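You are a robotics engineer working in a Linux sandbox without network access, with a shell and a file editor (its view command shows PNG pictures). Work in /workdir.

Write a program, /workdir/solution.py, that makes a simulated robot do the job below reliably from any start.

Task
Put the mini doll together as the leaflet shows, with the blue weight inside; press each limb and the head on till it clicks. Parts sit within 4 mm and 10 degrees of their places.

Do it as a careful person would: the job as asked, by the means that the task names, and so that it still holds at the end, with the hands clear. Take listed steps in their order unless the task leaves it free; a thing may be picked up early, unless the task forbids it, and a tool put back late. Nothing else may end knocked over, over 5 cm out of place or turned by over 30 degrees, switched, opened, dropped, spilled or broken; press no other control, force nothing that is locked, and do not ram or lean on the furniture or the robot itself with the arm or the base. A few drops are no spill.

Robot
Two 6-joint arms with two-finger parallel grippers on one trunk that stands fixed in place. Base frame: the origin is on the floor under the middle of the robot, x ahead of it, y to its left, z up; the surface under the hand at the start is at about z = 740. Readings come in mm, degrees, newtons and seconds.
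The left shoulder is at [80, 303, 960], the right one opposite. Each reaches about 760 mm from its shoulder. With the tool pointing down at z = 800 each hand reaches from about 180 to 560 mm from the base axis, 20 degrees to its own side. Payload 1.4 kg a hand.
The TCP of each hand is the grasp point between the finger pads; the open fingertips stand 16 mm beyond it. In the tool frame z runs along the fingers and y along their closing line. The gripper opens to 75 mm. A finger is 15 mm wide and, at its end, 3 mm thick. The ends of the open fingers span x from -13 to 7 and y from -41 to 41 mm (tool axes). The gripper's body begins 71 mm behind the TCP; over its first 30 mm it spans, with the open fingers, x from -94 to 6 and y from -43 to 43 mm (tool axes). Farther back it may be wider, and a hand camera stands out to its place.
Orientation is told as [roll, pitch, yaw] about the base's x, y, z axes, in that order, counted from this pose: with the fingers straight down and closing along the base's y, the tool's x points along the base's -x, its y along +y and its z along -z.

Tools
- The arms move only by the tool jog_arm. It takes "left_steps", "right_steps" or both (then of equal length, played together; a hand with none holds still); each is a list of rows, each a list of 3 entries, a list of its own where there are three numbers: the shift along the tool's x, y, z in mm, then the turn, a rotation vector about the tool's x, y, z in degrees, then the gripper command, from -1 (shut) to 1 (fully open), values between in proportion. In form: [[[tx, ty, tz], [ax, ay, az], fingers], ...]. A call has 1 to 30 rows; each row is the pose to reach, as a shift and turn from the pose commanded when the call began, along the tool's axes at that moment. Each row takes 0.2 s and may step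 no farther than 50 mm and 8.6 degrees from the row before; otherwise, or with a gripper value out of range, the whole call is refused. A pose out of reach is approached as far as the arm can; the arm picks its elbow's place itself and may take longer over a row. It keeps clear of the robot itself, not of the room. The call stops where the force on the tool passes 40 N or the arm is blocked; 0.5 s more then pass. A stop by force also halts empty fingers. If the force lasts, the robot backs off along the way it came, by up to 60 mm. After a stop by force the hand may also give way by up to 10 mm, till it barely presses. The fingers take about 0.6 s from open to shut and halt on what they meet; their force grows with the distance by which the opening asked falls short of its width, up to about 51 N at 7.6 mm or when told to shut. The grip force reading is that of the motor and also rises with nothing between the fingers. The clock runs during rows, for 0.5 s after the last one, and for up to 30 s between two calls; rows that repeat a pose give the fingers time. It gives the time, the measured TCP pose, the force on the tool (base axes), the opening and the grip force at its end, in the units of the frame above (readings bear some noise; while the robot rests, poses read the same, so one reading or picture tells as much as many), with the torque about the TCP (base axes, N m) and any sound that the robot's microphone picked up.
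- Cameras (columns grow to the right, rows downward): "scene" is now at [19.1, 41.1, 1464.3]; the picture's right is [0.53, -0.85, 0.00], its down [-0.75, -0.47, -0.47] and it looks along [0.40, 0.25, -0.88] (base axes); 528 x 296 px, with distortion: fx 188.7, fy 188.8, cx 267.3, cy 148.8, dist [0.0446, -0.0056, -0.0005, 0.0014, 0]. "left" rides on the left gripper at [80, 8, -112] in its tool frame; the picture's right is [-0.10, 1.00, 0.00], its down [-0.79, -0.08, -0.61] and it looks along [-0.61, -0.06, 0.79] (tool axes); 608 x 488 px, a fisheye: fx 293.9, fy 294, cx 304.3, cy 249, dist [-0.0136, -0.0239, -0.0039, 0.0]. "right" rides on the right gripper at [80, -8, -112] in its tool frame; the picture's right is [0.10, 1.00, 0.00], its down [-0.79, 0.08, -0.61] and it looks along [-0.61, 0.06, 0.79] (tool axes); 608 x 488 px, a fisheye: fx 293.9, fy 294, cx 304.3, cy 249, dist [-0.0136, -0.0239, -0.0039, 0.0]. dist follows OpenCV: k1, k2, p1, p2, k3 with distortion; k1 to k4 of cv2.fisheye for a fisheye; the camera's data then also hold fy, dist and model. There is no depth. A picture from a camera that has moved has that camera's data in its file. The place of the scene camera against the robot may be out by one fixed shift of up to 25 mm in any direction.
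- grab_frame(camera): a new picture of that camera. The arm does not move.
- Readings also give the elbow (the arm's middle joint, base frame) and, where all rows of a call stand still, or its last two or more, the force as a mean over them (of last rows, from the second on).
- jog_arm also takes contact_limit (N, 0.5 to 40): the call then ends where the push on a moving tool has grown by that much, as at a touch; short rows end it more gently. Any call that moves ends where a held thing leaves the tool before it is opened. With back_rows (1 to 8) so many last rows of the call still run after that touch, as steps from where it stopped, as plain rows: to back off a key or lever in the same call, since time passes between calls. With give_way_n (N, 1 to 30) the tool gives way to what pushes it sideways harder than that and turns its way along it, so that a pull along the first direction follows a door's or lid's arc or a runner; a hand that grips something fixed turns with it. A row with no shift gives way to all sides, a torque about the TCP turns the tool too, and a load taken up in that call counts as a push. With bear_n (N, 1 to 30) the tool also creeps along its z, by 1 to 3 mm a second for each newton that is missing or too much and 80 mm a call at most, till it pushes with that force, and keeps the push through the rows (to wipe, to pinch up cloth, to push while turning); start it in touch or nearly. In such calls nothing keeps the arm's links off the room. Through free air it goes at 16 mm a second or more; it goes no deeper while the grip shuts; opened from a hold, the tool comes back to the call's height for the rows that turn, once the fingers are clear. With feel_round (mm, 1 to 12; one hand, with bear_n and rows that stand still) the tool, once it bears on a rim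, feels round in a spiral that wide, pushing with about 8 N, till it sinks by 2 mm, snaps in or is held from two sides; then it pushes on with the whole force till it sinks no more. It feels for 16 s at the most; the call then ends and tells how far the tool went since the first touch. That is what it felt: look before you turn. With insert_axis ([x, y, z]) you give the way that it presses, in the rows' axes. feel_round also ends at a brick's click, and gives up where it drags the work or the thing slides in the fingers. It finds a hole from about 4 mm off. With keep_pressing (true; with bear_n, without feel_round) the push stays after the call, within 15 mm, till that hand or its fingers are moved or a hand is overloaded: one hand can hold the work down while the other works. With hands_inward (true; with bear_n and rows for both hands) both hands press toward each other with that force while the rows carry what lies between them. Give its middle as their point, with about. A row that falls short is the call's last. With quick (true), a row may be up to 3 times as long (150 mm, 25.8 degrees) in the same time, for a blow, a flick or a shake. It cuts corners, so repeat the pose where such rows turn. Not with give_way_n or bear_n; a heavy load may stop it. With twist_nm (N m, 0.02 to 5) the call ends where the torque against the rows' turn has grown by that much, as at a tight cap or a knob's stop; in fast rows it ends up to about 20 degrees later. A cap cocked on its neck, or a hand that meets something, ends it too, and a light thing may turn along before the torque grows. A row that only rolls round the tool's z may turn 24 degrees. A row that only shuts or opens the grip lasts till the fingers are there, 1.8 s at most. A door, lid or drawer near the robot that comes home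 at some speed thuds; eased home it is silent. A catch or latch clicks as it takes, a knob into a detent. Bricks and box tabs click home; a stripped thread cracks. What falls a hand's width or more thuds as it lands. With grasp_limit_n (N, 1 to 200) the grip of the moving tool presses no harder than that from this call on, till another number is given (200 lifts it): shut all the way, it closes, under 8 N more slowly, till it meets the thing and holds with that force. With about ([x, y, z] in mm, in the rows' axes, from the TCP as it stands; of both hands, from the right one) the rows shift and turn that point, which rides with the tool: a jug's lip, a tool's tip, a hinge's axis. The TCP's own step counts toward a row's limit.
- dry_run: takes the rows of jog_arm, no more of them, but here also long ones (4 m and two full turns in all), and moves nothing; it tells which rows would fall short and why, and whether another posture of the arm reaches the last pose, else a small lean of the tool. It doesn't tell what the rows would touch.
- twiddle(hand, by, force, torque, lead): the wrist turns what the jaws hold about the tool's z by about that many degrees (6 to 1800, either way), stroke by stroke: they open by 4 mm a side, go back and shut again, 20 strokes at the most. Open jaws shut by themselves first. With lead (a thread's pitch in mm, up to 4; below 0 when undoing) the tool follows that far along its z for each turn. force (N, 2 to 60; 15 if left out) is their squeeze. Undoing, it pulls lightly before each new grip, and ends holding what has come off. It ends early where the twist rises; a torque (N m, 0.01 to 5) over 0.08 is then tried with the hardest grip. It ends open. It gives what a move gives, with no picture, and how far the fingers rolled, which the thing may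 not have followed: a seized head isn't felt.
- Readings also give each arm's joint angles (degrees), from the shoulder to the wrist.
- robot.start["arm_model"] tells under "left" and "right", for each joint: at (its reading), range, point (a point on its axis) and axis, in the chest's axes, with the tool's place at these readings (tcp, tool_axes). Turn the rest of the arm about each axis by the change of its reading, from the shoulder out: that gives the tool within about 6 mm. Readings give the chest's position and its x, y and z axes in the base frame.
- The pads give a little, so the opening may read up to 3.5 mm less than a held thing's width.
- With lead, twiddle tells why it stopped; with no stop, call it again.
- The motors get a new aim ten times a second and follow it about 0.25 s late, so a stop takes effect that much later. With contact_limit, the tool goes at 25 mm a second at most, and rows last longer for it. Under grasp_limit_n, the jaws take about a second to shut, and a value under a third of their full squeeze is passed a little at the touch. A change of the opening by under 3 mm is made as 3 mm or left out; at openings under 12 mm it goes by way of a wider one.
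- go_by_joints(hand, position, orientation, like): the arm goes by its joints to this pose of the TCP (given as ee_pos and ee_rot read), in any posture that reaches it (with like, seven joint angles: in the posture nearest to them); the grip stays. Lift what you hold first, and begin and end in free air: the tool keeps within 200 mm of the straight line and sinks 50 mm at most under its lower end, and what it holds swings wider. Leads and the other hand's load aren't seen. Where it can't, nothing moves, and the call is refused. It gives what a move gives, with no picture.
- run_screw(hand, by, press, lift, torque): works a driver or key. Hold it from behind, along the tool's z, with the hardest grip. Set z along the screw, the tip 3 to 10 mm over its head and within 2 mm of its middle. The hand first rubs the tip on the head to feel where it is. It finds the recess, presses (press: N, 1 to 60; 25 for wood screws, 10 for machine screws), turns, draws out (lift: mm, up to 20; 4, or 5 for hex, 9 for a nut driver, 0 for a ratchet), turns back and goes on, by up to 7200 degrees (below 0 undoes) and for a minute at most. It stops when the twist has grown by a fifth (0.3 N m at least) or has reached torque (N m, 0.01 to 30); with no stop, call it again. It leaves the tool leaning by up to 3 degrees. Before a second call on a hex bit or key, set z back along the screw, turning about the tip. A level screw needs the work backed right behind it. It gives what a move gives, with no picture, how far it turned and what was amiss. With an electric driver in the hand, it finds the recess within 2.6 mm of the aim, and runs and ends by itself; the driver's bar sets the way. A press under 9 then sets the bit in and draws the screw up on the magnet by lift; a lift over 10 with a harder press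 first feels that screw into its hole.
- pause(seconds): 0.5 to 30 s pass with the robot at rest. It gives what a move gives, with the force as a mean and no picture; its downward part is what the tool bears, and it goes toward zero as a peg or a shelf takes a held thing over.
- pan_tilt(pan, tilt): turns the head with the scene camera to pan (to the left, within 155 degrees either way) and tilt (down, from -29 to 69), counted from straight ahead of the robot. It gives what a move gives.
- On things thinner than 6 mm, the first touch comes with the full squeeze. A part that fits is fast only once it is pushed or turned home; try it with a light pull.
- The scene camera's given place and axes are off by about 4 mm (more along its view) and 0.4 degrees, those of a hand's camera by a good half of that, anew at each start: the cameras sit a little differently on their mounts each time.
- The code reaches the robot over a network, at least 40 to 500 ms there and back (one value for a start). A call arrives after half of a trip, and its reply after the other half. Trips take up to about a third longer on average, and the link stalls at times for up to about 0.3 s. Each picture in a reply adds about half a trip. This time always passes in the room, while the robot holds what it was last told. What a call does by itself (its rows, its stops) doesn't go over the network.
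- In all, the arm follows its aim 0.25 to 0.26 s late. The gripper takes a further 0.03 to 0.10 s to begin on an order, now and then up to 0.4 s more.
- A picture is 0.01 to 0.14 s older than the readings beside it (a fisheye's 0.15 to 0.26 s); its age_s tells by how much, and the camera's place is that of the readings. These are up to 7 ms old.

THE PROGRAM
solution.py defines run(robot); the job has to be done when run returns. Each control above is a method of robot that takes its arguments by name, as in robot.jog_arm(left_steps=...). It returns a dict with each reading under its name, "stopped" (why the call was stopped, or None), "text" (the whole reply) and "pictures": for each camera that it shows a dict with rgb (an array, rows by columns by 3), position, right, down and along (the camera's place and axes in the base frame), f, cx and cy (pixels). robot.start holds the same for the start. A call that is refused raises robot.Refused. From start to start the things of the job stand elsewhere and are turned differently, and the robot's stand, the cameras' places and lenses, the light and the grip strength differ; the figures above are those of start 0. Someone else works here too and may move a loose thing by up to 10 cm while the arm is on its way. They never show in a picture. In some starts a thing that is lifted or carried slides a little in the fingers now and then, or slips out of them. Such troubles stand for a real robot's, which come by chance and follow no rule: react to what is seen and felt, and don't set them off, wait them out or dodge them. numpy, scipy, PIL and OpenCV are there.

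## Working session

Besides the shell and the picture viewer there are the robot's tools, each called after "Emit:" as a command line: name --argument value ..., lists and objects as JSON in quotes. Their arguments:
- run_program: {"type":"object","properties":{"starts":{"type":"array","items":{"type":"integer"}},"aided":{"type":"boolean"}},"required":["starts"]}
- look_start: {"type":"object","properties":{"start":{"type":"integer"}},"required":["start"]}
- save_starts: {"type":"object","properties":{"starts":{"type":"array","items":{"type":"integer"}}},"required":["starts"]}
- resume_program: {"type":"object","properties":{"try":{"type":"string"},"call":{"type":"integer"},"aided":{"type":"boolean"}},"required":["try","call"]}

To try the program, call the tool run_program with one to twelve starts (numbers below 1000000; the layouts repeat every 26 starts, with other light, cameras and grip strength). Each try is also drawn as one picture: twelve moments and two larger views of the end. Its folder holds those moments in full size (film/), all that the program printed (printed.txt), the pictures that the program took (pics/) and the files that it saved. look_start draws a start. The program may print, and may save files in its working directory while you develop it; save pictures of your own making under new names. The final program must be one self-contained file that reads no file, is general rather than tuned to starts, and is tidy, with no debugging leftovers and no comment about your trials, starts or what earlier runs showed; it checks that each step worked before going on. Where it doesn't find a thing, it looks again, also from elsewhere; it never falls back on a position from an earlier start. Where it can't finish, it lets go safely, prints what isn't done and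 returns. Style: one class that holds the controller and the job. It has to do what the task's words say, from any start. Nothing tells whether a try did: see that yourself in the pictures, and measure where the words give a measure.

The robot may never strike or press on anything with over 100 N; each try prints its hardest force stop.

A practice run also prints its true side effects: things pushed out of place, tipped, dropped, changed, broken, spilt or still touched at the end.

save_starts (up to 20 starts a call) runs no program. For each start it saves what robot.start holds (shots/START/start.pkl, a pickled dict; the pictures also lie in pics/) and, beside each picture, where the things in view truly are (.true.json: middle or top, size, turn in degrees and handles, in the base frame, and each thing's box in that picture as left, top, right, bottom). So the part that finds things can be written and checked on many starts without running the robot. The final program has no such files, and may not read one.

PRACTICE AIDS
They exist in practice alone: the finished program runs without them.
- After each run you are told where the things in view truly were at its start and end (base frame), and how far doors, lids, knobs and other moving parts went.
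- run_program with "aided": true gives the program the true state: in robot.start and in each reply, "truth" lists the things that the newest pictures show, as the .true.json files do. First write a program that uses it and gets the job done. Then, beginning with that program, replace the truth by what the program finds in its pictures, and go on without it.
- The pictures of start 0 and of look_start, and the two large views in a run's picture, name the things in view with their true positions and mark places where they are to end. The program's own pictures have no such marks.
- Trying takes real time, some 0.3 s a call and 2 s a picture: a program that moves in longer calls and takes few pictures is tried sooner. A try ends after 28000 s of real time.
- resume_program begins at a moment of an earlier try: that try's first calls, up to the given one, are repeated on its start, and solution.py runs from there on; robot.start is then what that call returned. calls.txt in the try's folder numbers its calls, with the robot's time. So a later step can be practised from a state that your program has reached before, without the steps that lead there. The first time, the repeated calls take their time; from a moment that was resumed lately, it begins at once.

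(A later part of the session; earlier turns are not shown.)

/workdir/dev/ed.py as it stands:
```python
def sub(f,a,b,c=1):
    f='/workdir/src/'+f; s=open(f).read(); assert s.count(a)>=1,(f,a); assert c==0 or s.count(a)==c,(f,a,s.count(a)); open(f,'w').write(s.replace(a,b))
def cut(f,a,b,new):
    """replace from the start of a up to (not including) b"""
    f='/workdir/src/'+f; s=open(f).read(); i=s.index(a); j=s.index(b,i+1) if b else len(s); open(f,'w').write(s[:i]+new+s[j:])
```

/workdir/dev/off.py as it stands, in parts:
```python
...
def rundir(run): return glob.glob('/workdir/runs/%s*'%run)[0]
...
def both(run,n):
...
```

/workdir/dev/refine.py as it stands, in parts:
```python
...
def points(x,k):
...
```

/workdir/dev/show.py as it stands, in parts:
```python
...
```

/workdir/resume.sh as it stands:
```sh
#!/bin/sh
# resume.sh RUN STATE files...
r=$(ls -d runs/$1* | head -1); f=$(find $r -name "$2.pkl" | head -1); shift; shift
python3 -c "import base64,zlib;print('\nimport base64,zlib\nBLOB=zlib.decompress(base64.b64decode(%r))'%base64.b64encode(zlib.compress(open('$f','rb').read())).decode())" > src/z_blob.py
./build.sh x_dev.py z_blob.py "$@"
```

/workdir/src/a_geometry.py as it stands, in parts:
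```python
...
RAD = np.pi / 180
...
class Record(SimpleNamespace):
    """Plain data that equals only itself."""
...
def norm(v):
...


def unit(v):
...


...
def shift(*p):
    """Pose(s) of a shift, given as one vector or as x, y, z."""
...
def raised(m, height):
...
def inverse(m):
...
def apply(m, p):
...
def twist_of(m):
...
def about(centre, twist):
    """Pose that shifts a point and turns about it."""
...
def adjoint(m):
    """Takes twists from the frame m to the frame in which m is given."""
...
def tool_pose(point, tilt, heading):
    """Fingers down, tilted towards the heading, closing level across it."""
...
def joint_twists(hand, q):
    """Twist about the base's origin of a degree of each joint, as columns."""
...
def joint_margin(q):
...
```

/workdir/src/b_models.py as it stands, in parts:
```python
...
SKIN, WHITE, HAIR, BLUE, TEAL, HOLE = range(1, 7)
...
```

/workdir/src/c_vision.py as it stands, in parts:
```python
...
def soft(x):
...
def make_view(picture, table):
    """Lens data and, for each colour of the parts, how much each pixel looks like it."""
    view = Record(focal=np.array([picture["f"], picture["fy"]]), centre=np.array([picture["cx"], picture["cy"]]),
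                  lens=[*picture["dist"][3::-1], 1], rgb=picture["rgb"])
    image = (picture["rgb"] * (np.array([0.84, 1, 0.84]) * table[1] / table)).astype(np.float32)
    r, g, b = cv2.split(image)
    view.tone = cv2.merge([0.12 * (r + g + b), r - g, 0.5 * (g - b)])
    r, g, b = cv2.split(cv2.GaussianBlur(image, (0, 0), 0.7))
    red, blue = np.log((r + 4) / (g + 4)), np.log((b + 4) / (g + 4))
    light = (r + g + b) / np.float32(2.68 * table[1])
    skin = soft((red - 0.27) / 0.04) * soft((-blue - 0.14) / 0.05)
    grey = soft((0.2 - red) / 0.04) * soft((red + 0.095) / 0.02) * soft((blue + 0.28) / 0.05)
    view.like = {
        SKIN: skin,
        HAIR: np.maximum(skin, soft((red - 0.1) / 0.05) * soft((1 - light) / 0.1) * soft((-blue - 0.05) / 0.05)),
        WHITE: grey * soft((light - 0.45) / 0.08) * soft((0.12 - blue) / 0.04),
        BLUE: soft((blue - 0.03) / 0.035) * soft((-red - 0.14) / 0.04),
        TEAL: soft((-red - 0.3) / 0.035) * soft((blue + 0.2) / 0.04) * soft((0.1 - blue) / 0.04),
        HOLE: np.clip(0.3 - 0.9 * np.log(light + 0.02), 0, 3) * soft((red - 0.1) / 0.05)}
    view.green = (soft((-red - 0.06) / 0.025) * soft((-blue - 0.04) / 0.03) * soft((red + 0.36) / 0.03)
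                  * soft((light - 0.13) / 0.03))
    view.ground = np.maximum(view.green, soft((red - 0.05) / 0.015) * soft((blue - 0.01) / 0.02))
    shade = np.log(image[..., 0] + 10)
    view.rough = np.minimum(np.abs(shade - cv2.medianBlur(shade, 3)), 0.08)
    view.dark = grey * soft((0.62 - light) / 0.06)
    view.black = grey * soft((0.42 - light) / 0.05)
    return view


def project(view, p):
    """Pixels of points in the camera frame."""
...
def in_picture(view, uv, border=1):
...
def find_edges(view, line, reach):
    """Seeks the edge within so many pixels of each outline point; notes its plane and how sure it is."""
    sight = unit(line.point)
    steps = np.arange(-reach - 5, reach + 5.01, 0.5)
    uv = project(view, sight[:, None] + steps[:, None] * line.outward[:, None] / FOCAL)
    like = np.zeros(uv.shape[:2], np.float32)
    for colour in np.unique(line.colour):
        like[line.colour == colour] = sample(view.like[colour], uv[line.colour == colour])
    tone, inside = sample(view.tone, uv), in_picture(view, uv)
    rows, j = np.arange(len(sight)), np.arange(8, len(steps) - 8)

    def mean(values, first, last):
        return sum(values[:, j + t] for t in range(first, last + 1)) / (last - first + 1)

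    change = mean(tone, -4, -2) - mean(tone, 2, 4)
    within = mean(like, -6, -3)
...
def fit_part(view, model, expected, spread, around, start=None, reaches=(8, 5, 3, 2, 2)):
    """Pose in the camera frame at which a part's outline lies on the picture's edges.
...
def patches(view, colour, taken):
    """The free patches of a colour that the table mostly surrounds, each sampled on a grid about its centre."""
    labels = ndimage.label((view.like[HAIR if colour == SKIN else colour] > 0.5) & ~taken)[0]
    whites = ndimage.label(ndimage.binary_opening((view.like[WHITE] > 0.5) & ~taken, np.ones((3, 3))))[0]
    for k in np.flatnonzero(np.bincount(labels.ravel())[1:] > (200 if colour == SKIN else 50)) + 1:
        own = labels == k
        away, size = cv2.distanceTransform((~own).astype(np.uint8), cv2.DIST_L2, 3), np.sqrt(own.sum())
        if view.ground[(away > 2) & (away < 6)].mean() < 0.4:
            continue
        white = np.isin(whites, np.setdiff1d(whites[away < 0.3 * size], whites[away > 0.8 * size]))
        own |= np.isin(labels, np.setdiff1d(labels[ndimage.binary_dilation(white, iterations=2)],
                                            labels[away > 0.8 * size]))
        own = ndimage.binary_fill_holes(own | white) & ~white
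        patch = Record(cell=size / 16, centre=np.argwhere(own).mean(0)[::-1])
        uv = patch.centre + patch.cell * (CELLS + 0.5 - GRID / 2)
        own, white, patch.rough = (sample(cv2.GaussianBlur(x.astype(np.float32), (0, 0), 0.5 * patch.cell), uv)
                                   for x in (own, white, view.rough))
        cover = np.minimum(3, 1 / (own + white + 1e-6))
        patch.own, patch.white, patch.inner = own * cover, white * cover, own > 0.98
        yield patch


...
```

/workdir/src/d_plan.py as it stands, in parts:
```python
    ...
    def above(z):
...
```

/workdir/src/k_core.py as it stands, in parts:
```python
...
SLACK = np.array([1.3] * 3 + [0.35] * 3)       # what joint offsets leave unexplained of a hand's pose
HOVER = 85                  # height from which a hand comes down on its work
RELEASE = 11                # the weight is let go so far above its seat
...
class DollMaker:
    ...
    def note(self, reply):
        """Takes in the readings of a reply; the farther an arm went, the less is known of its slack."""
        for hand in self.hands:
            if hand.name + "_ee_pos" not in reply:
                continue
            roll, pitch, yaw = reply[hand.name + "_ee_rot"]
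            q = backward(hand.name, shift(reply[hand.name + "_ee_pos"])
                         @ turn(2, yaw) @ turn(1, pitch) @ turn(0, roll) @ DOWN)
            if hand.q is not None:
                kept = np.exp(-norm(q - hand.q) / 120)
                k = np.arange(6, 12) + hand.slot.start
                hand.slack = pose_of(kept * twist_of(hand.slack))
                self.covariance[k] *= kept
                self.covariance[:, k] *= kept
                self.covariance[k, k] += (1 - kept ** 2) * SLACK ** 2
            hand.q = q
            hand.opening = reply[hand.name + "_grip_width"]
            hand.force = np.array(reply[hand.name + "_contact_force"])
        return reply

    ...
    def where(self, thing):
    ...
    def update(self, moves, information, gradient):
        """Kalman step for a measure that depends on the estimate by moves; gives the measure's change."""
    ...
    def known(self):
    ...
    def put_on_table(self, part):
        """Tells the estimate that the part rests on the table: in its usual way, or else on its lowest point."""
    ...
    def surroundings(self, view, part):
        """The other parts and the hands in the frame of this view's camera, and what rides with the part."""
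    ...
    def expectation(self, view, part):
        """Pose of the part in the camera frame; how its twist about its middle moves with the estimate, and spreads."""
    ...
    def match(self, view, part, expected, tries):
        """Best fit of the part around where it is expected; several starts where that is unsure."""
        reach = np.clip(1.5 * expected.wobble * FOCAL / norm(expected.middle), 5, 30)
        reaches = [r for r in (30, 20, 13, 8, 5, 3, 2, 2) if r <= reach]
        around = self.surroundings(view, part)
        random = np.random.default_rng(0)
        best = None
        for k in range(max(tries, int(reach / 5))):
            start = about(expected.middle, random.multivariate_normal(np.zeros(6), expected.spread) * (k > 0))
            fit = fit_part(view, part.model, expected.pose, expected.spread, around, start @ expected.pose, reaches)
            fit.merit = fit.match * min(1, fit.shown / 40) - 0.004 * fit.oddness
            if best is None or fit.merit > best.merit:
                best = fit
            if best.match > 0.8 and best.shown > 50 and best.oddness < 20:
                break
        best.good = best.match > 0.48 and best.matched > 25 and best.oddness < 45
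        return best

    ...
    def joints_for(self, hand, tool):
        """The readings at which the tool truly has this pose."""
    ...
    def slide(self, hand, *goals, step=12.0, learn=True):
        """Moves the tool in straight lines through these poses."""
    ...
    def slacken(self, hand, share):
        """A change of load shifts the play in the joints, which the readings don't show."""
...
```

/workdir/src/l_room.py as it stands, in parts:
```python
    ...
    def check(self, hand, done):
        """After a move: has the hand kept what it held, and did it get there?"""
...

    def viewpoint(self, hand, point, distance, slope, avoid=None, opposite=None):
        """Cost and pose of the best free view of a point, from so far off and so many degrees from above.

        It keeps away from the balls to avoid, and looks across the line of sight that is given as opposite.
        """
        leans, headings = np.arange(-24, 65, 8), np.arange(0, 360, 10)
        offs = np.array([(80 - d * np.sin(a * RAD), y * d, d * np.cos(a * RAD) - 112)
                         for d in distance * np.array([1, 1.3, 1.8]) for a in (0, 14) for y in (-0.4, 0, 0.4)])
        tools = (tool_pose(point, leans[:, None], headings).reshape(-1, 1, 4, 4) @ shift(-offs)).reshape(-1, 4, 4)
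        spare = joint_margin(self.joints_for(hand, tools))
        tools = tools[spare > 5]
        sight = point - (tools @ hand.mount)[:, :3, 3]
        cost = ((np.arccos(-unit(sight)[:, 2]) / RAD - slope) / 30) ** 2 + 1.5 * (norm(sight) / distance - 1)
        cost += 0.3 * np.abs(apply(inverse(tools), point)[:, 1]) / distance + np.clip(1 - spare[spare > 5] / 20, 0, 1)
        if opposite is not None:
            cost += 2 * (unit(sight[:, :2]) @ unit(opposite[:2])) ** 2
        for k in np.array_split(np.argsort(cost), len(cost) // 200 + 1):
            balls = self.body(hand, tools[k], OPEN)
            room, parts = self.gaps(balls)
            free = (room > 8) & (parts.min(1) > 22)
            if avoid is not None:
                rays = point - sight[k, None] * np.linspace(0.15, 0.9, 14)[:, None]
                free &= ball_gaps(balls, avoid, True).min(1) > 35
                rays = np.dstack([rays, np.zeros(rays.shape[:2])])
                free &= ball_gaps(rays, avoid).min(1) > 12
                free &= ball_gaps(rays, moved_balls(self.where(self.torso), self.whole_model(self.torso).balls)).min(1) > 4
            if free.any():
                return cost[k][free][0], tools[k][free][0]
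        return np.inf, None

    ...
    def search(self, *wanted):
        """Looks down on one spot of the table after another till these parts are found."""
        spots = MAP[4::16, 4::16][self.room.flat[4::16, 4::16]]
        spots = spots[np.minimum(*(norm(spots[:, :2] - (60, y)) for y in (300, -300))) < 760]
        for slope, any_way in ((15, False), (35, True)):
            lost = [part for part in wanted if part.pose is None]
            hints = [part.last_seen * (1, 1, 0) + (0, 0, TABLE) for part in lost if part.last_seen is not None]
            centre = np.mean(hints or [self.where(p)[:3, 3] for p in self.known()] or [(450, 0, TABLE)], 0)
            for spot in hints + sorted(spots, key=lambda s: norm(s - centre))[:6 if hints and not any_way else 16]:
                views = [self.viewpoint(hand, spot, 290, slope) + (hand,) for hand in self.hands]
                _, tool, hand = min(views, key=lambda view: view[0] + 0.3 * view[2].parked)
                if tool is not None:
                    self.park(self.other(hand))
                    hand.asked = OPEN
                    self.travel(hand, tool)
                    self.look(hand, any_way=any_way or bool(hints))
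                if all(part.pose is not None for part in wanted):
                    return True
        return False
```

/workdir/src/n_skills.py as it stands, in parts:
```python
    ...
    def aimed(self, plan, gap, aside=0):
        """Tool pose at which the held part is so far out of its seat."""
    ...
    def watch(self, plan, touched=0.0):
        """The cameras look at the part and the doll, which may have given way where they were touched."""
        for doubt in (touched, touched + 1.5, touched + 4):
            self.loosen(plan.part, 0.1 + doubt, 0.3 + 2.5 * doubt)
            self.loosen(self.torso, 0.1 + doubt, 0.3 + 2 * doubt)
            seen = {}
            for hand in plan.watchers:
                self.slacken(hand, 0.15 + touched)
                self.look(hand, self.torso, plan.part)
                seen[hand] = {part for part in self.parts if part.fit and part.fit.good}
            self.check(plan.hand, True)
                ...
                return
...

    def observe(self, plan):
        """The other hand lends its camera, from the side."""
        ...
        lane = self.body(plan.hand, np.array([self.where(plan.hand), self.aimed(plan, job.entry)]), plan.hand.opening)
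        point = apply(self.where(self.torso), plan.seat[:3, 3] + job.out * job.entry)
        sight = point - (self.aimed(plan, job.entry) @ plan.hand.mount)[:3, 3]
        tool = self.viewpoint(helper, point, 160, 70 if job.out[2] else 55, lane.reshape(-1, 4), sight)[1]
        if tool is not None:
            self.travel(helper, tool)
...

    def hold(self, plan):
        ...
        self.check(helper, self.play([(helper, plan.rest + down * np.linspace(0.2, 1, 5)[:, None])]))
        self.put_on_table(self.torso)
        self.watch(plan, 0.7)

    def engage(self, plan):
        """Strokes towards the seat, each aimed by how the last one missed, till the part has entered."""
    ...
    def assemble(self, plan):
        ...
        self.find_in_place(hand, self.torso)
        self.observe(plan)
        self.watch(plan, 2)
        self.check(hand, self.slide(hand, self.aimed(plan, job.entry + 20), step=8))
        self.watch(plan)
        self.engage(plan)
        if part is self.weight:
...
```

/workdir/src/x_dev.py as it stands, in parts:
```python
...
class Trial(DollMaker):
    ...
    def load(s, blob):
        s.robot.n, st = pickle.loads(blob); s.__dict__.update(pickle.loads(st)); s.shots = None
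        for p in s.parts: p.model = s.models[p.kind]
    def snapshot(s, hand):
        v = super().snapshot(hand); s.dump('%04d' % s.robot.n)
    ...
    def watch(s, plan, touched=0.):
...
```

Emit:
resume_program --try "031_start10" --call 101 --aided true

```text
start 10: the program crashed; ended at 304 s after 84 calls; force stops 0; side effects: md leg a is still touched; picture: runs/033_start10/film.png
truly, at the start (base frame, mm): mini doll torso middle [464.0, 153.0, 788.0], turned -141.0 degrees; body weight middle [543.0, 154.0, 781.0], turned -44.0 degrees; mini doll leg middle [435.0, 289.0, 758.0], turned 23.0 degrees; mini doll leg middle [455.0, -4.0, 758.0], turned 14.0 degrees; mini doll arm middle [668.0, 327.0, 750.0], turned -144.0 degrees; mini doll arm middle [552.0, 3.0, 750.0], turned 165.0 degrees; mini doll head middle [646.0, 204.0, 774.0], turned 57.0 degrees; magnetic soother middle [607.0, -91.0, 748.0], turned 166.0 degrees; pink baby t-shirt middle [583.0, -450.0, 742.0], its own corners (two of the hem, then the upper outer ends) [[416.0, -603.0, 742.0], [388.0, -335.0, 745.0], [649.0, -233.0, 743.0], [693.0, -649.0, 743.0]], the middle of its top edge [743.0, -433.0, 742.0], 100% lying open
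truly, at the end (base frame, mm): mini doll torso middle [472.0, 108.0, 788.0], turned -89.0 degrees; body weight middle [471.0, 108.0, 805.0], turned -38.0 degrees; mini doll leg middle [361.0, 160.0, 798.0], turned -149.0 degrees; mini doll leg middle [409.0, 76.0, 760.0], turned -68.0 degrees; mini doll arm middle [668.0, 327.0, 750.0], turned -144.0 degrees; mini doll arm middle [552.0, 3.0, 750.0], turned 165.0 degrees; mini doll head middle [646.0, 204.0, 774.0], turned 57.0 degrees; leaflet middle [834.0, 150.0, 873.0], turned -86.0 degrees
 leg:0.67/183/0
#175 picked 24.2 [ 1.1  -0.19  0.17  1.8  -0.22 -0.79]
#177 look left True torso:0.62/136/3 head:0.91/151/0 weigh:0.98/39/0 leg:0.92/80/0 leg:0.50/198/3 lefta:0.78/42/0 right:0.94/78/0 !sooth:0.63/38/0
#178 look left True torso:0.64/136/0 head:0.89/151/0 weigh:0.98/39/0 leg:0.90/86/0 leg:0.49/197/0 lefta:0.78/40/0 right:0.93/78/0 sooth:0.66/38/0
#180 look right False torso:0.73/700/0 leg:0.95/351/1 lefta:0.84/54/0
#181 look left True torso:0.69/122/0 head:0.91/147/0 weigh:0.97/39/0 leg:0.90/92/0 leg:0.51/197/0 lefta:0.91/39/0 right:0.92/78/0
#182 look right False torso:0.72/699/0 leg:0.95/349/0 lefta:0.86/56/0
#183 look left True torso:0.72/123/0 head:0.88/151/0 weigh:0.97/39/0 leg:0.93/96/0 leg:0.51/197/1 lefta:0.89/39/0 right:0.95/78/0
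#184 look right False torso:0.73/695/1 weigh:0.96/29/0 leg:0.96/351/0 lefta:0.85/55/0
#185 look left True torso:0.66/125/0 head:0.90/151/0 weigh:0.98/39/0 leg:0.89/95/0 leg:0.52/199/1 lefta:0.92/39/0 right:0.94/78/0
Setback: lost sight of the leg or of the doll
Traceback (most recent call last):
  File "solution.py", line 1888, in run
    self.assemble(plan)
    ~~~~~~~~~~~~~^^^^^^
  File "solution.py", line 2001, in assemble
    s.say('JOB', plan.job.kind); super().assemble(plan); s.say('done', plan.job.kind, twist_of(inverse(plan.seat) @ plan.part.pose))
                                 ~~~~~~~~~~~~~~~~^^^^^^
  File "solution.py", line 1852, in assemble
    self.watch(plan, 2)
    ~~~~~~~~~~^^^^^^^^^
  File "solution.py", line 1992, in watch
    a = twist_of(inverse(s.where(s.torso) @ plan.seat) @ s.where(plan.part)); super().watch(plan, touched)
                                                                              ~~~~~~~~~~~~~^^^^^^^^^^^^^^^
  File "solution.py", line 1780, in watch
    raise Setback("lost sight of the %s or of the doll" % plan.part.kind)
<run_path>.Setback: lost sight of the leg or of the doll

During handling of the above exception, another exception occurred:

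Traceback (most recent call last):
  File "solution.py", line 2007, in run
    Trial(robot).run()
    ~~~~~~~~~~~~~~~~^^
  File "solution.py", line 1892, in run
    self.free_hands()
    ~~~~~~~~~~~~~~~^^
  File "solution.py", line 1876, in free_hands
    raise RuntimeError("setback")
RuntimeError: setback
```

```bash
cd /workdir && cat > dev/p.sh <<'E'
#!/bin/sh
# p.sh RUN [all]: the printed log without traceback, and without successful looks unless asked
f=$(ls -d /workdir/runs/$1* | head -1)/printed.txt
if [ -z "$2" ]; then sed '/^Traceback/,$d' $f | grep -v 'look [a-z]* True' | cut -c1-190; else sed '/^Traceback/,$d' $f | sed -n "/^#$2 /,/^#$3 /p" | cut -c1-170; fi
E
chmod +x dev/p.sh; dev/p.sh 033; python3 dev/show.py 033 118 134 135 147 160 180; ls runs/033*/dbg/*.jpg | xargs -n1 basename | tr '\n' ' '
```

```text
#101 JOB leg
#101 PICK right leg at [ 485.     -1.24  753.37   -0.56   -0.32 -174.33] tilt 48
#114 picked 24.2 [ 0.48  0.88 -0.11 -0.32 -0.28 -1.23]
#120 read [51.61  2.96 36.24] seen [51.29  0.67 36.05  1.86  0.56  2.75] F [ 0.3  0.9 -0.6]
#123 look right False !torso:0.67/24/0 leg:0.79/177/13 leg:0.85/148/1 lefta:0.85/118/3 sooth:0.73/51/0
#123 read [27.61 -0.8  -1.09] seen [28.06 -2.4  -0.22 -0.35 -0.74  0.04] F [-1.1 -1.9  1.6]
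#127 look right False !torso:0.71/27/0 leg:0.83/179/0 leg:0.81/169/0 lefta:0.81/127/0 right:0.92/41/0 sooth:0.70/52/0
#127 read [12.45  0.47 -1.66] seen [12.03  0.91 -1.87 -0.42 -0.53 -0.46] F [-2.5 -1.8  1.2]
#131 look right False leg:0.82/179/0 leg:0.78/126/0 lefta:0.81/128/0 !right:0.64/36/0 sooth:0.74/53/0
#131 read [11.59 -1.2   1.17] seen [11.5  -1.36  1.12  0.06 -0.19  0.43] F [-2.6 -2.   1.7]
#135 look right False leg:0.88/180/0 leg:0.78/139/0 lefta:0.75/127/0 right:0.81/38/0 sooth:0.72/53/0
#135 read [10.73 -0.16 -0.06] seen [10.51 -0.23 -0.02  0.02 -0.18  0.24] F [-1.1 -2.   0. ]
#137 look left False torso:0.71/515/0 head:0.86/213/0 weigh:0.97/48/0 !leg:0.48/169/0 right:0.85/133/0
#138 look right False leg:0.86/185/0 leg:0.69/139/0 lefta:0.84/130/0 right:0.77/42/0 sooth:0.72/54/0
#140 look right False leg:0.83/184/0 leg:0.74/139/0 lefta:0.84/131/0 right:0.74/41/0 sooth:0.67/54/0
#140 read [2.15 0.26 0.33] seen [ 3.    0.75  0.2  -0.43 -0.52  0.04] F [-2.  -1.4  1. ]
#140 HOLD
#148 look left False !torso:0.47/407/2 !leg:0.02/77/0 !lefta:0.46/252/0
#153 look left False torso:0.56/348/1 !leg:0.00/73/0 lefta:0.49/251/5
#154 look right False leg:0.81/187/0 leg:0.67/153/0 lefta:0.79/132/0 right:0.74/41/0 sooth:0.70/54/0
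#154 read [2.24 0.25 0.86] seen [ 2.91  0.45  0.43 -0.7  -0.78 -0.25] F [-0.7 -1.4  0.7]
#155 jog_arm ['heard: snap']
#162 look left False !torso:0.46/441/5 !leg:0.32/181/1 !lefta:0.35/254/4
#163 done leg [ 0.17  0.53 -0.79 -1.41 -0.91 -1.03]
#163 JOB leg
#163 PICK left leg at [ 468.22  296.72  753.69   -0.74    1.33 -165.15] tilt 48
#175 picked 24.2 [ 1.1  -0.19  0.17  1.8  -0.22 -0.79]
#180 look right False torso:0.73/700/0 leg:0.95/351/1 lefta:0.84/54/0
#182 look right False torso:0.72/699/0 leg:0.95/349/0 lefta:0.86/56/0
#184 look right False torso:0.73/695/1 weigh:0.96/29/0 leg:0.96/351/0 lefta:0.85/55/0
Setback: lost sight of the leg or of the doll
no 118
no 147
no 160
0104_right.jpg 0106_right.jpg 0108_right.jpg 0110_right.jpg 0113_right.jpg 0116_right.jpg 0117_right.jpg 0119_left.jpg 0120_right.jpg 0122_left.jpg 0123_right.jpg 0126_left.jpg 0127_right.jpg 0130_left.jpg 0131_right.jpg 0134_left.jpg 0135_right.jpg 0137_left.jpg 0138_right.jpg 0139_left.jpg 0140_right.jpg 0142_left.jpg 0144_left.jpg 0146_left.jpg 0148_left.jpg 0153_left.jpg 0154_right.jpg 0157_right.jpg 0162_left.jpg 0165_left.jpg 0167_left.jpg 0169_left.jpg 0171_left.jpg 0174_left.jpg 0177_left.jpg 0178_left.jpg 0180_right.jpg 0181_left.jpg 0182_right.jpg 0183_left.jpg 0184_right.jpg 0185_left.jpg 
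```

```bash
cd /workdir && python3 dev/show.py 033 119 137 153 162 180 181
```

```text
(no output)
```

View /workdir/tmp/a.png

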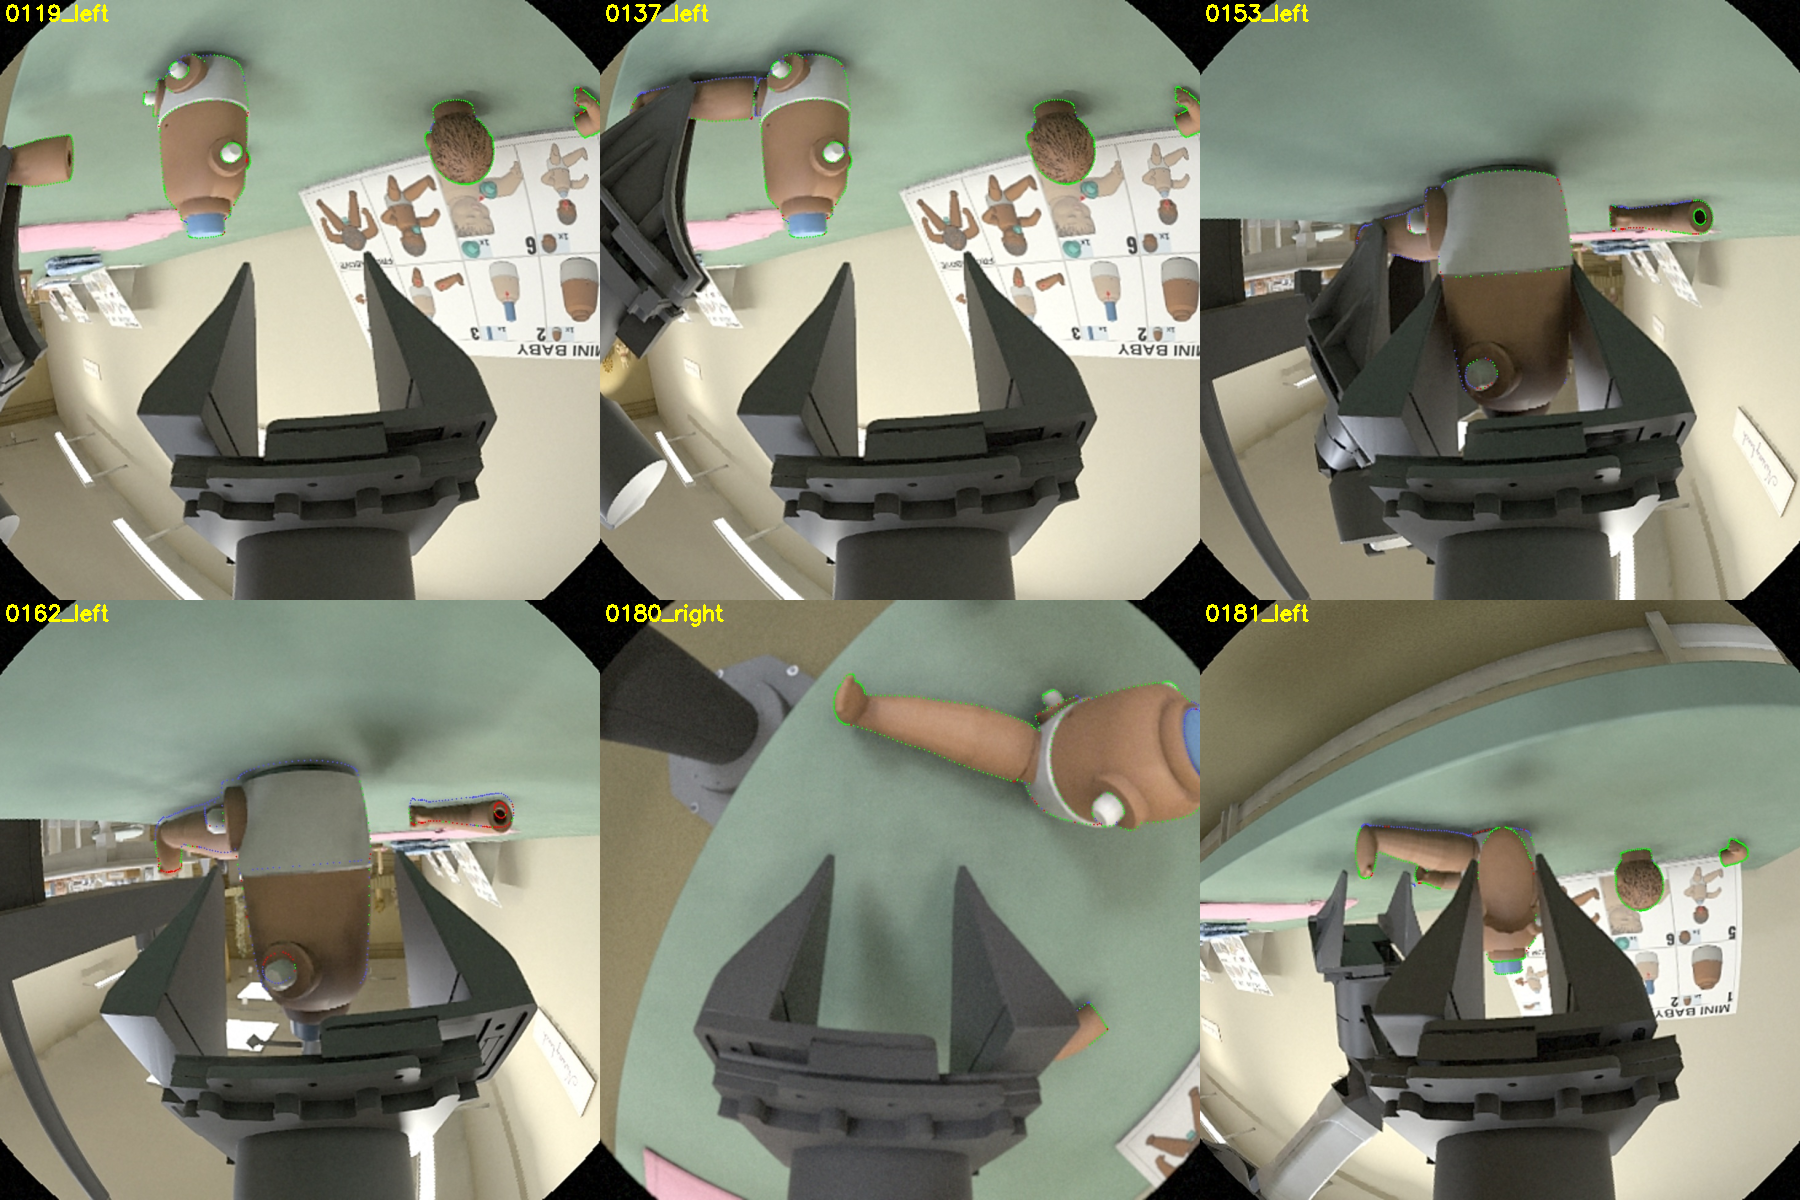

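```bash
cd /workdir/dev; export OMP_NUM_THREADS=1 OPENBLAS_NUM_THREADS=1; cat > t22.py <<'E'
from off import *
R={}
for run in ('028','030','033'):
  for f in sorted(glob.glob(rundir(run)+'/dbg/*.pic'))[::2]:
    n=int(f[-8:-4]); s,v=both(run,n); skin=v.like[SKIN]
    for p in s.known():
        e=s.expectation(v,p)
        if norm(e.middle)>300 or e.wobble>6 or e.middle[2]<.5*norm(e.middle) or p.model.colour!=SKIN: continue
        around=s.surroundings(v,p); fits=[]
        for m in (0,.6,1):
            v.like[SKIN]=np.maximum(skin,m*v.like[HAIR]); fits.append(fit_part(v,p.model,e.pose,e.spread+np.eye(6),around))
        if fits[0].shown<60 or fits[0].match<.3: continue
        R.setdefault(p.kind,[]).append([f.match for f in fits]+[norm(twist_of(inverse(e.pose)@f.pose)) for f in fits])
for k,r in R.items(): print(k,len(r),np.mean(r,0).round(3),np.percentile(r,10,axis=0)[:3])
E
python3 t22.py
```

```text
torso 22 [0.7  0.72 0.79 1.73 1.75 1.76] [0.6  0.62 0.66]
leg 32 [0.79 0.81 0.91 1.32 1.32 1.42] [0.54 0.64 0.87]
head 4 [0.87 0.91 0.97 1.7  1.72 1.75] [0.86 0.91 0.96]
left arm 12 [0.76 0.84 0.92 1.04 0.97 0.98] [0.5  0.68 0.84]
```

```bash
cd /workdir/dev; export OMP_NUM_THREADS=1 OPENBLAS_NUM_THREADS=1; python3 - <<'E'
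from ed import *
cut('c_vision.py','    skin = soft((red - 0.27)','    grey = ','''    skin = np.maximum(soft((red - 0.27) / 0.04) * soft((-blue - 0.14) / 0.05),
                      soft((red - 0.1) / 0.05) * soft((1 - light) / 0.1) * soft((-blue - 0.05) / 0.05))
''')
cut('c_vision.py','        SKIN: skin,\n','        WHITE: grey','        SKIN: skin, HAIR: skin,\n')
sub('c_vision.py','view.like[HAIR if colour == SKIN else colour]','view.like[colour]')
E
cat > t23.py <<'E'
from off import *
R={}; rng=np.random.default_rng(0)
for run in ('028','030','033'):
  for f in sorted(glob.glob(rundir(run)+'/dbg/*.pic'))[::2]:
    n=int(f[-8:-4]); s,v=both(run,n)
    for p in s.known():
        e=s.expectation(v,p)
        if norm(e.middle)>400 or e.wobble>6 or e.middle[2]<.5*norm(e.middle): continue
        around=s.surroundings(v,p); good=fit_part(v,p.model,e.pose,e.spread+np.eye(6),around)
        if good.shown<40: continue
        R.setdefault((p.kind[-3:],'true'),[]).append(good.match)
        for k in range(3):
            d=unit(np.cross(e.middle,rng.normal(size=3)))*rng.uniform(5,15); wrong=about(e.middle,np.r_[d,rng.normal(0,4,3)])@e.pose
            f=fit_part(v,p.model,wrong,np.diag([1.5]*3+[2.]*3)**2,around)
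            if norm(apply(f.pose,p.model.middle)-e.middle)>4 and f.matched>25 and f.oddness<45: R.setdefault((p.kind[-3:],'false'),[]).append(f.match)
for k,r in sorted(R.items()): print(k,len(r),np.percentile(r,[0,5,25,50,75,95,100]))
E
python3 t23.py
```

```text
('arm', 'false') 35 [0.16 0.18 0.24 0.3  0.36 0.5  0.74]
('arm', 'true') 32 [0.78 0.84 0.91 0.95 0.96 0.97 0.98]
('ead', 'false') 17 [0.09 0.1  0.15 0.18 0.22 0.28 0.32]
('ead', 'true') 10 [0.03 0.43 0.94 0.96 0.97 0.98 0.98]
('ght', 'false') 21 [0.18 0.22 0.31 0.75 0.83 0.9  0.92]
('ght', 'true') 24 [0.16 0.45 0.86 0.93 0.94 0.98 1.07]
('her', 'true') 14 [0.39 0.56 0.71 0.73 0.77 0.88 0.89]
('leg', 'false') 54 [0.14 0.16 0.23 0.37 0.48 0.65 0.87]
('leg', 'true') 53 [0.05 0.61 0.91 0.95 0.97 0.98 0.99]
('rso', 'false') 60 [0.05 0.06 0.09 0.12 0.17 0.3  0.9 ]
('rso', 'true') 34 [0.07 0.65 0.76 0.81 0.85 0.91 0.94]
```

```bash
cd /workdir/dev; export OMP_NUM_THREADS=1 OPENBLAS_NUM_THREADS=1; python3 - <<'E'
from ed import *
sub('k_core.py','best.match > 0.48 and','best.match > 0.55 and')
sub('k_core.py','if best.match > 0.8 and best.shown > 50','if best.match > 0.85 and best.shown > 50')
cut('k_core.py','''        k = np.arange(6, 12) + hand.slot.start
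        self.covariance[k, k] += (share * SLACK) ** 2''',None,'''        k = slice(hand.slot.start + 6, hand.slot.start + 12)
        play = adjoint(inverse(self.where(hand))) @ joint_twists(hand.name, hand.q + hand.offsets) * PLAY
        self.covariance[k, k] += share ** 2 * (play @ play.T + np.diag(0.5 * SLACK) ** 2)
''')
sub('k_core.py','HOVER = 85 ','PLAY = np.array([0.3] * 3 + [0.9] * 3)         # of the joints, as their load changes\nHOVER = 85 ')
cut('l_room.py','    def viewpoint(','        sight = point - (tools','''    def viewpoint(self, hand, points, distance, slope, avoid=None, opposite=None):
        """Cost and pose of the best free view of some points, from so far off and so many degrees from above.

        It keeps away from the balls to avoid, and looks across the line of sight that is given as opposite.
        """
        leans, headings, point = np.arange(-24, 65, 8), np.arange(0, 360, 10), points[0]
        offs = np.array([(80 - d * np.sin(a * RAD), y * d, d * np.cos(a * RAD) - 112)
                         for d in distance * np.array([1, 1.3, 1.8]) for a in (2, 16) for y in (-0.4, 0, 0.4)])
        tools = (tool_pose(point, leans[:, None], headings).reshape(-1, 1, 4, 4) @ shift(-offs)).reshape(-1, 4, 4)
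        uv = project(hand.view, apply(inverse(tools @ hand.mount), points))
        tools = tools[(in_picture(hand.view, uv, 35) & (uv[..., 1] < 225)).all(1)]
        spare = joint_margin(self.joints_for(hand, tools))
        tools = tools[spare > 5]
''')
sub('l_room.py','self.viewpoint(hand, spot, 290, slope)','self.viewpoint(hand, spot[None], 290, slope)')
sub('n_skills.py','''        point = apply(self.where(self.torso), plan.seat[:3, 3] + job.out * job.entry)
        sight = point - (self.aimed(plan, job.entry) @ plan.hand.mount)[:3, 3]
        tool = self.viewpoint(helper, point, 160,''','''        points = apply(self.where(self.torso), plan.seat[:3, 3] + np.outer(job.entry + np.array([0, -20, 50]), job.out))
        sight = points[0] - (self.aimed(plan, job.entry) @ plan.hand.mount)[:3, 3]
        tool = self.viewpoint(helper, points, 160,''')
sub('n_skills.py','''        self.observe(plan)
        self.watch(plan, 2)
        self.check(hand, self.slide(hand, self.aimed(plan, job.entry + 20), step=8))
        self.watch(plan)
''','''        self.check(hand, self.slide(hand, raised(self.aimed(plan, job.entry + 25), 12 - 12 * job.out[2]), step=8))
        self.observe(plan)
        self.watch(plan, 2)
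''')
sub('n_skills.py','''        self.put_on_table(self.torso)
        self.watch(plan, 0.7)
''','''        self.put_on_table(self.torso)
        self.slacken(helper, 1)
        self.watch(plan, 0.7)
''')
sub('n_skills.py','self.slacken(hand, 0.15 + touched)','self.slacken(hand, 0.15 + min(touched, 0.5))')
sub('x_dev.py','''s.__dict__.update(pickle.loads(st)); s.shots = None
''','''s.__dict__.update(pickle.loads(st)); s.shots = None
        for h in s.hands: h.view = Record(focal=np.array([294., 294]), centre=np.array([304., 246]), lens=[0, -.0039, -.0239, -.0136, 1], green=np.zeros((488, 608)))
''')
E
cd ..; ./resume.sh 033 P0163; grep -c . runs/033*/calls.txt; tail -3 runs/033*/calls.txt | cut -c1-200
```

```text
185
183 303.2 s grab_frame
184 303.8 s grab_frame
185 304.2 s grab_frame
```

Emit:
resume_program --try "033_start10" --call 163 --aided true

```text
start 10: the program crashed; ended at 590 s after 193 calls; force stops 0; side effects: md arm a is still touched; picture: runs/034_start10/film.png
truly, at the start (base frame, mm): mini doll torso middle [464.0, 153.0, 788.0], turned -141.0 degrees; body weight middle [543.0, 154.0, 781.0], turned -44.0 degrees; mini doll leg middle [435.0, 289.0, 758.0], turned 23.0 degrees; mini doll leg middle [455.0, -4.0, 758.0], turned 14.0 degrees; mini doll arm middle [668.0, 327.0, 750.0], turned -144.0 degrees; mini doll arm middle [552.0, 3.0, 750.0], turned 165.0 degrees; mini doll head middle [646.0, 204.0, 774.0], turned 57.0 degrees; magnetic soother middle [607.0, -91.0, 748.0], turned 166.0 degrees; pink baby t-shirt middle [583.0, -450.0, 742.0], its own corners (two of the hem, then the upper outer ends) [[416.0, -603.0, 742.0], [388.0, -335.0, 745.0], [649.0, -233.0, 743.0], [693.0, -649.0, 743.0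]], the middle of its top edge [743.0, -433.0, 742.0], 100% lying open
truly, at the end (base frame, mm): mini doll torso middle [473.0, 103.0, 788.0], turned -95.0 degrees; body weight middle [472.0, 104.0, 805.0], turned -45.0 degrees; mini doll leg middle [413.0, 140.0, 760.0], turned 66.0 degrees; mini doll leg middle [407.0, 78.0, 760.0], turned -80.0 degrees; mini doll arm middle [447.0, 153.0, 810.0], turned -168.0 degrees; mini doll arm middle [441.0, 60.0, 809.0], turned 161.0 degrees; mini doll head middle [646.0, 204.0, 774.0], turned 57.0 degrees; magnetic soother middle [607.0, -91.0, 748.0], turned 166.0 degrees; leaflet middle [834.0, 150.0, 873.0], turned -86.0 degrees
7/2 leg:0.90/298/0 leg:0.80/158/0 lefta:0.72/48/0 right:0.74/105/0 sooth:0.76/38/0
#347 read [ 1.03 -3.91  0.91] seen [ 4.37 -0.62 -0.37 -0.48  0.48  7.31] F [-1.8  1.3  0.6]
#349 look right True torso:0.76/315/0 head:0.97/215/0 leg:0.94/160/0 leg:0.68/378/0 !lefta:0.54/226/0 right:0.83/35/0
#350 look left True torso:0.84/221/0 head:0.90/182/0 leg:0.91/294/0 leg:0.82/148/0 lefta:0.73/47/0 right:0.75/99/0 sooth:0.73/40/0
#350 read [ 4.02 -0.65 -0.43] seen [ 3.89 -1.06 -0.45 -0.96 -0.25  7.61] F [-0.6 -0.2  1.7]
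#352 look right True torso:0.72/315/0 head:0.95/216/0 leg:0.94/163/1 leg:0.68/379/0 lefta:0.56/221/0 right:0.87/36/0
#353 look left True torso:0.82/232/0 head:0.90/177/1 leg:0.90/295/0 leg:0.83/156/0 lefta:0.70/46/0 right:0.73/102/0 sooth:0.83/43/0
#353 read [ 3.66 -0.9  -0.6 ] seen [ 3.07 -1.33 -0.25 -1.04 -0.04  7.52] F [-2.2  0.9  1.8]
#354 STOPPED stopped in row 8 (left hand): the arm was blocked (arm near the other arm); the commanded pose is now the measured one
Setback: the left hand was stopped
Traceback (most recent call last):
  File "solution.py", line 1892, in run
    self.assemble(plan)
    ~~~~~~~~~~~~~^^^^^^
  File "solution.py", line 2006, in assemble
    s.say('JOB', plan.job.kind); super().assemble(plan); s.say('done', plan.job.kind, twist_of(inverse(plan.seat) @ plan.part.pose))
                                 ~~~~~~~~~~~~~~~~^^^^^^
  File "solution.py", line 1865, in assemble
    self.press(plan)
    ~~~~~~~~~~^^^^^^
  File "solution.py", line 2004, in press
    s.plan = plan; s.dump('press%04d' % s.robot.n); super().press(plan)
                                                    ~~~~~~~~~~~~~^^^^^^
  File "solution.py", line 1845, in press
    self.check(plan.hand, done)
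    ~~~~~~~~~~^^^^^^^^^^^^^^^^^
  File "solution.py", line 1379, in check
    raise Setback("the %s hand was stopped" % hand.name)
<run_path>.Setback: the left hand was stopped

During handling of the above exception, another exception occurred:

Traceback (most recent call last):
  File "solution.py", line 2012, in run
    Trial(robot).run()
    ~~~~~~~~~~~~~~~~^^
  File "solution.py", line 1896, in run
    self.free_hands()
    ~~~~~~~~~~~~~~~^^
  File "solution.py", line 1880, in free_hands
    raise RuntimeError("setback")
RuntimeError: setback
```

```bash
cd /workdir && dev/p.sh 034 | grep -v 'look .* False'; ls runs/034*/dbg/*.pkl | xargs -n1 basename | grep '^[a-zP]' | tr '\n' ' '
```

```text
#163 JOB leg
#163 PICK left leg at [ 468.22  296.72  753.69   -0.74    1.33 -165.15] tilt 48
#177 picked 24.2 [ 0.32 -0.95 -0.02 -0.29 -0.06  0.23]
#184 read [32.34 -0.12 12.49] seen [32.56  1.27 12.16  0.74 -0.77  0.24] F [-1.6  0.5  1.9]
#188 read [10.77  0.94 -0.53] seen [11.13  0.95 -0.43 -0.28 -0.48 -0.17] F [-1.8  1.1  1.2]
#192 read [10.37 -0.63  0.03] seen [10.28 -0.26  0.03 -0.16 -0.02 -0.42] F [-1.6  0.9  1.2]
#195 read [ 1.48 -0.65 -0.6 ] seen [ 2.95  0.29 -0.52  0.06 -0.38  1.08] F [-2.2  0.6  1.7]
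#195 HOLD
#211 read [ 2.36 -0.24  0.32] seen [ 2.76  0.17 -0.3   0.46 -1.24  2.1 ] F [-1.8  0.6  1.8]
#212 jog_arm ['heard: snap']
#220 done leg [ 0.84 -0.1   0.27  0.74 -0.29  0.79]
#220 JOB left arm
#220 PICK right left arm at [ 565.61   14.76  751.32    5.5     0.35 -104.9 ] tilt 48
#235 picked 22.6 [-0.03 -0.22  1.65  1.09  3.42  0.84]
#242 read [31.26  0.37 12.43] seen [32.12  1.13 13.17 -0.98  0.75  0.83] F [-2.5 -1.6  0.9]
#246 read [11.64 -0.35  0.32] seen [11.56 -0.05  0.42 -0.12 -0.09  0.44] F [-2.5 -2.   0.2]
#249 read [ 3.9  -0.55 -0.19] seen [ 4.08  0.02 -0.63 -0.79 -0.46  0.16] F [-2.4 -2.4  0.7]
#249 HOLD
#264 read [ 2.2   0.29 -0.69] seen [ 2.14 -0.13 -0.23  0.57 -0.17  0.32] F [-1.5 -1.8  0.4]
#265 jog_arm ['heard: snap']
#273 done left arm [ 0.29 -0.48  0.71  1.75  0.6  -0.25]
#273 PICK left right arm at [690.08 312.96 752.4   -6.29  -1.77 124.52] tilt 40
#285 picked 16.8 [ 0.31  0.24  0.07 -0.77 -0.41  0.  ]
#285 PUT [635.23 316.69 752.4   -5.71  -1.39 118.95]
#301 put [-1.87 -3.17 -0.4  -0.97 -1.99  0.76]
#301 JOB right arm
#301 PICK left right arm at [638.93 316.59 752.3   -4.26  -3.58 119.8 ] tilt 48
#314 picked 23.0 [-0.92 -0.24  1.26 -0.9   2.13 -3.05]
#321 read [31.71  0.71 12.92] seen [33.13 -0.15 14.56 -3.19  4.21  1.66] F [ 0.6 -0.5 -0.1]
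#325 read [10.8  -1.03 -0.8 ] seen [11.2  -0.95 -1.54 -0.1   0.07  0.44] F [-2.6  0.7  0.1]
#329 read [11.53 -0.21 -0.03] seen [11.23 -0.13 -0.03 -0.06  0.2   0.25] F [-3.   0.7  0.1]
#332 read [ 2.04 -0.52 -0.59] seen [ 3.13 -0.5  -0.32 -0.07 -0.07  0.58] F [-2.9  0.6  1. ]
#332 HOLD
#347 read [ 1.03 -3.91  0.91] seen [ 4.37 -0.62 -0.37 -0.48  0.48  7.31] F [-1.8  1.3  0.6]
#350 read [ 4.02 -0.65 -0.43] seen [ 3.89 -1.06 -0.45 -0.96 -0.25  7.61] F [-0.6 -0.2  1.7]
#353 read [ 3.66 -0.9  -0.6 ] seen [ 3.07 -1.33 -0.25 -1.04 -0.04  7.52] F [-2.2  0.9  1.8]
#354 STOPPED stopped in row 8 (left hand): the arm was blocked (arm near the other arm); the commanded pose is now the measured one
Setback: the left hand was stopped
P0163.pkl P0220.pkl P0273.pkl P0301.pkl hold0195.pkl hold0249.pkl hold0332.pkl press0211.pkl press0264.pkl press0347.pkl 
```

```bash
cd /workdir && dev/p.sh 034 332 347; python3 dev/show.py 034 331 332 338 340 346 347; cat dev/fl.py; python3 dev/fl.py 034 332 346
```

```text
#332 look left True torso:0.79/237/0 head:0.89/183/0 weigh:0.95/29/0 leg:0.86/295/0 leg:0.85/136/0 lefta:0.84/80/0 right:0.66/103/0 sooth:0.80/40/0
#332 read [ 2.04 -0.52 -0.59] seen [ 3.13 -0.5  -0.32 -0.07 -0.07  0.58] F [-2.9  0.6  1. ]
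#332 HOLD
#335 look right True torso:0.70/252/2 head:0.92/205/0 weigh:0.85/65/1 leg:0.93/155/0 lefta:0.73/76/0 right:0.81/126/1
#337 look right True torso:0.87/454/4 head:0.95/215/2 weigh:0.78/65/0 leg:0.92/219/0 leg:0.82/304/1 lefta:0.66/150/0 right:0.81/58/0
#339 look right True torso:0.86/372/0 head:0.97/217/0 !weigh:0.00/19/0 leg:0.85/187/0 leg:0.74/368/1 lefta:0.69/234/1 right:0.76/39/0
#341 look right True torso:0.76/346/1 head:0.95/213/0 leg:0.95/178/0 leg:0.66/386/0 lefta:0.57/242/0
#346 look right True torso:0.76/306/1 head:0.96/215/1 leg:0.93/160/1 leg:0.71/355/3 !lefta:0.52/220/0 right:0.87/33/0
#347 look left True torso:0.82/211/1 head:0.88/187/2 leg:0.90/298/0 leg:0.80/158/0 lefta:0.72/48/0 right:0.74/105/0 sooth:0.76/38/0
no 338
no 340
import sys,glob,numpy as np
np.set_printoptions(precision=2,suppress=True,linewidth=200)
D=np.loadtxt(glob.glob('/workdir/runs/%s*/dbg/follow.txt'%sys.argv[1])[0])
for r in D:
    if int(sys.argv[2])<=r[0]<=int(sys.argv[3]):
        q0,c0,g,c1,q1=r[4:].reshape(5,6); print(int(r[0]),int(r[1]),'n%d'%r[3],'want',g-q0,'miss',q1-g,'lag',c1-q1, 'q',q1.round())
334 1 n31 want [-21.    13.04 -11.63  -8.66 -80.62 -55.55] miss [-0.04 -0.59 -0.35  0.66  0.2   0.47] lag [-0.01  0.37  0.21 -0.49 -0.29 -0.49] q [ 40.  38.  93. -11.  61. -22.]
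336 1 n5 want [-0.2   6.3   2.5  -8.52 -1.25 -1.01] miss [ 0.06 -0.17 -0.35  0.6   0.26  0.43] lag [-0.11  0.83  0.72 -0.9  -0.34 -0.44] q [ 39.  45.  95. -19.  60. -22.]
338 1 n5 want [-0.18  3.78  0.99 -4.75 -0.28 -0.61] miss [ 0.16  0.14 -0.15  0.22  0.18  0.23] lag [-0.21  0.58  0.59 -0.63 -0.26 -0.24] q [ 39.  49.  96. -24.  60. -23.]
340 1 n5 want [-0.18  1.88  0.27 -2.29 -0.28 -0.32] miss [-0.06 -0.18  0.11  0.09 -0.15  0.1 ] lag [ 0.01  0.88 -0.17 -0.55  0.07 -0.12] q [ 39.  50.  96. -26.  59. -23.]
342 1 n3 want [0.23 0.   0.   0.   0.94 0.  ] miss [ 0.02 -0.11 -0.03  0.08 -0.04 -0.01] lag [ 0.12 -0.07 -0.02 -0.03  0.31 -0.  ] q [ 39.  50.  96. -26.  60. -23.]
343 1 n3 want [ 0.    0.    0.    0.3   0.   -0.65] miss [-0.07 -0.01  0.06 -0.08 -0.08  0.43] lag [ 0.02 -0.17 -0.12  0.57 -0.01 -0.76] q [ 39.  50.  96. -26.  60. -23.]
```

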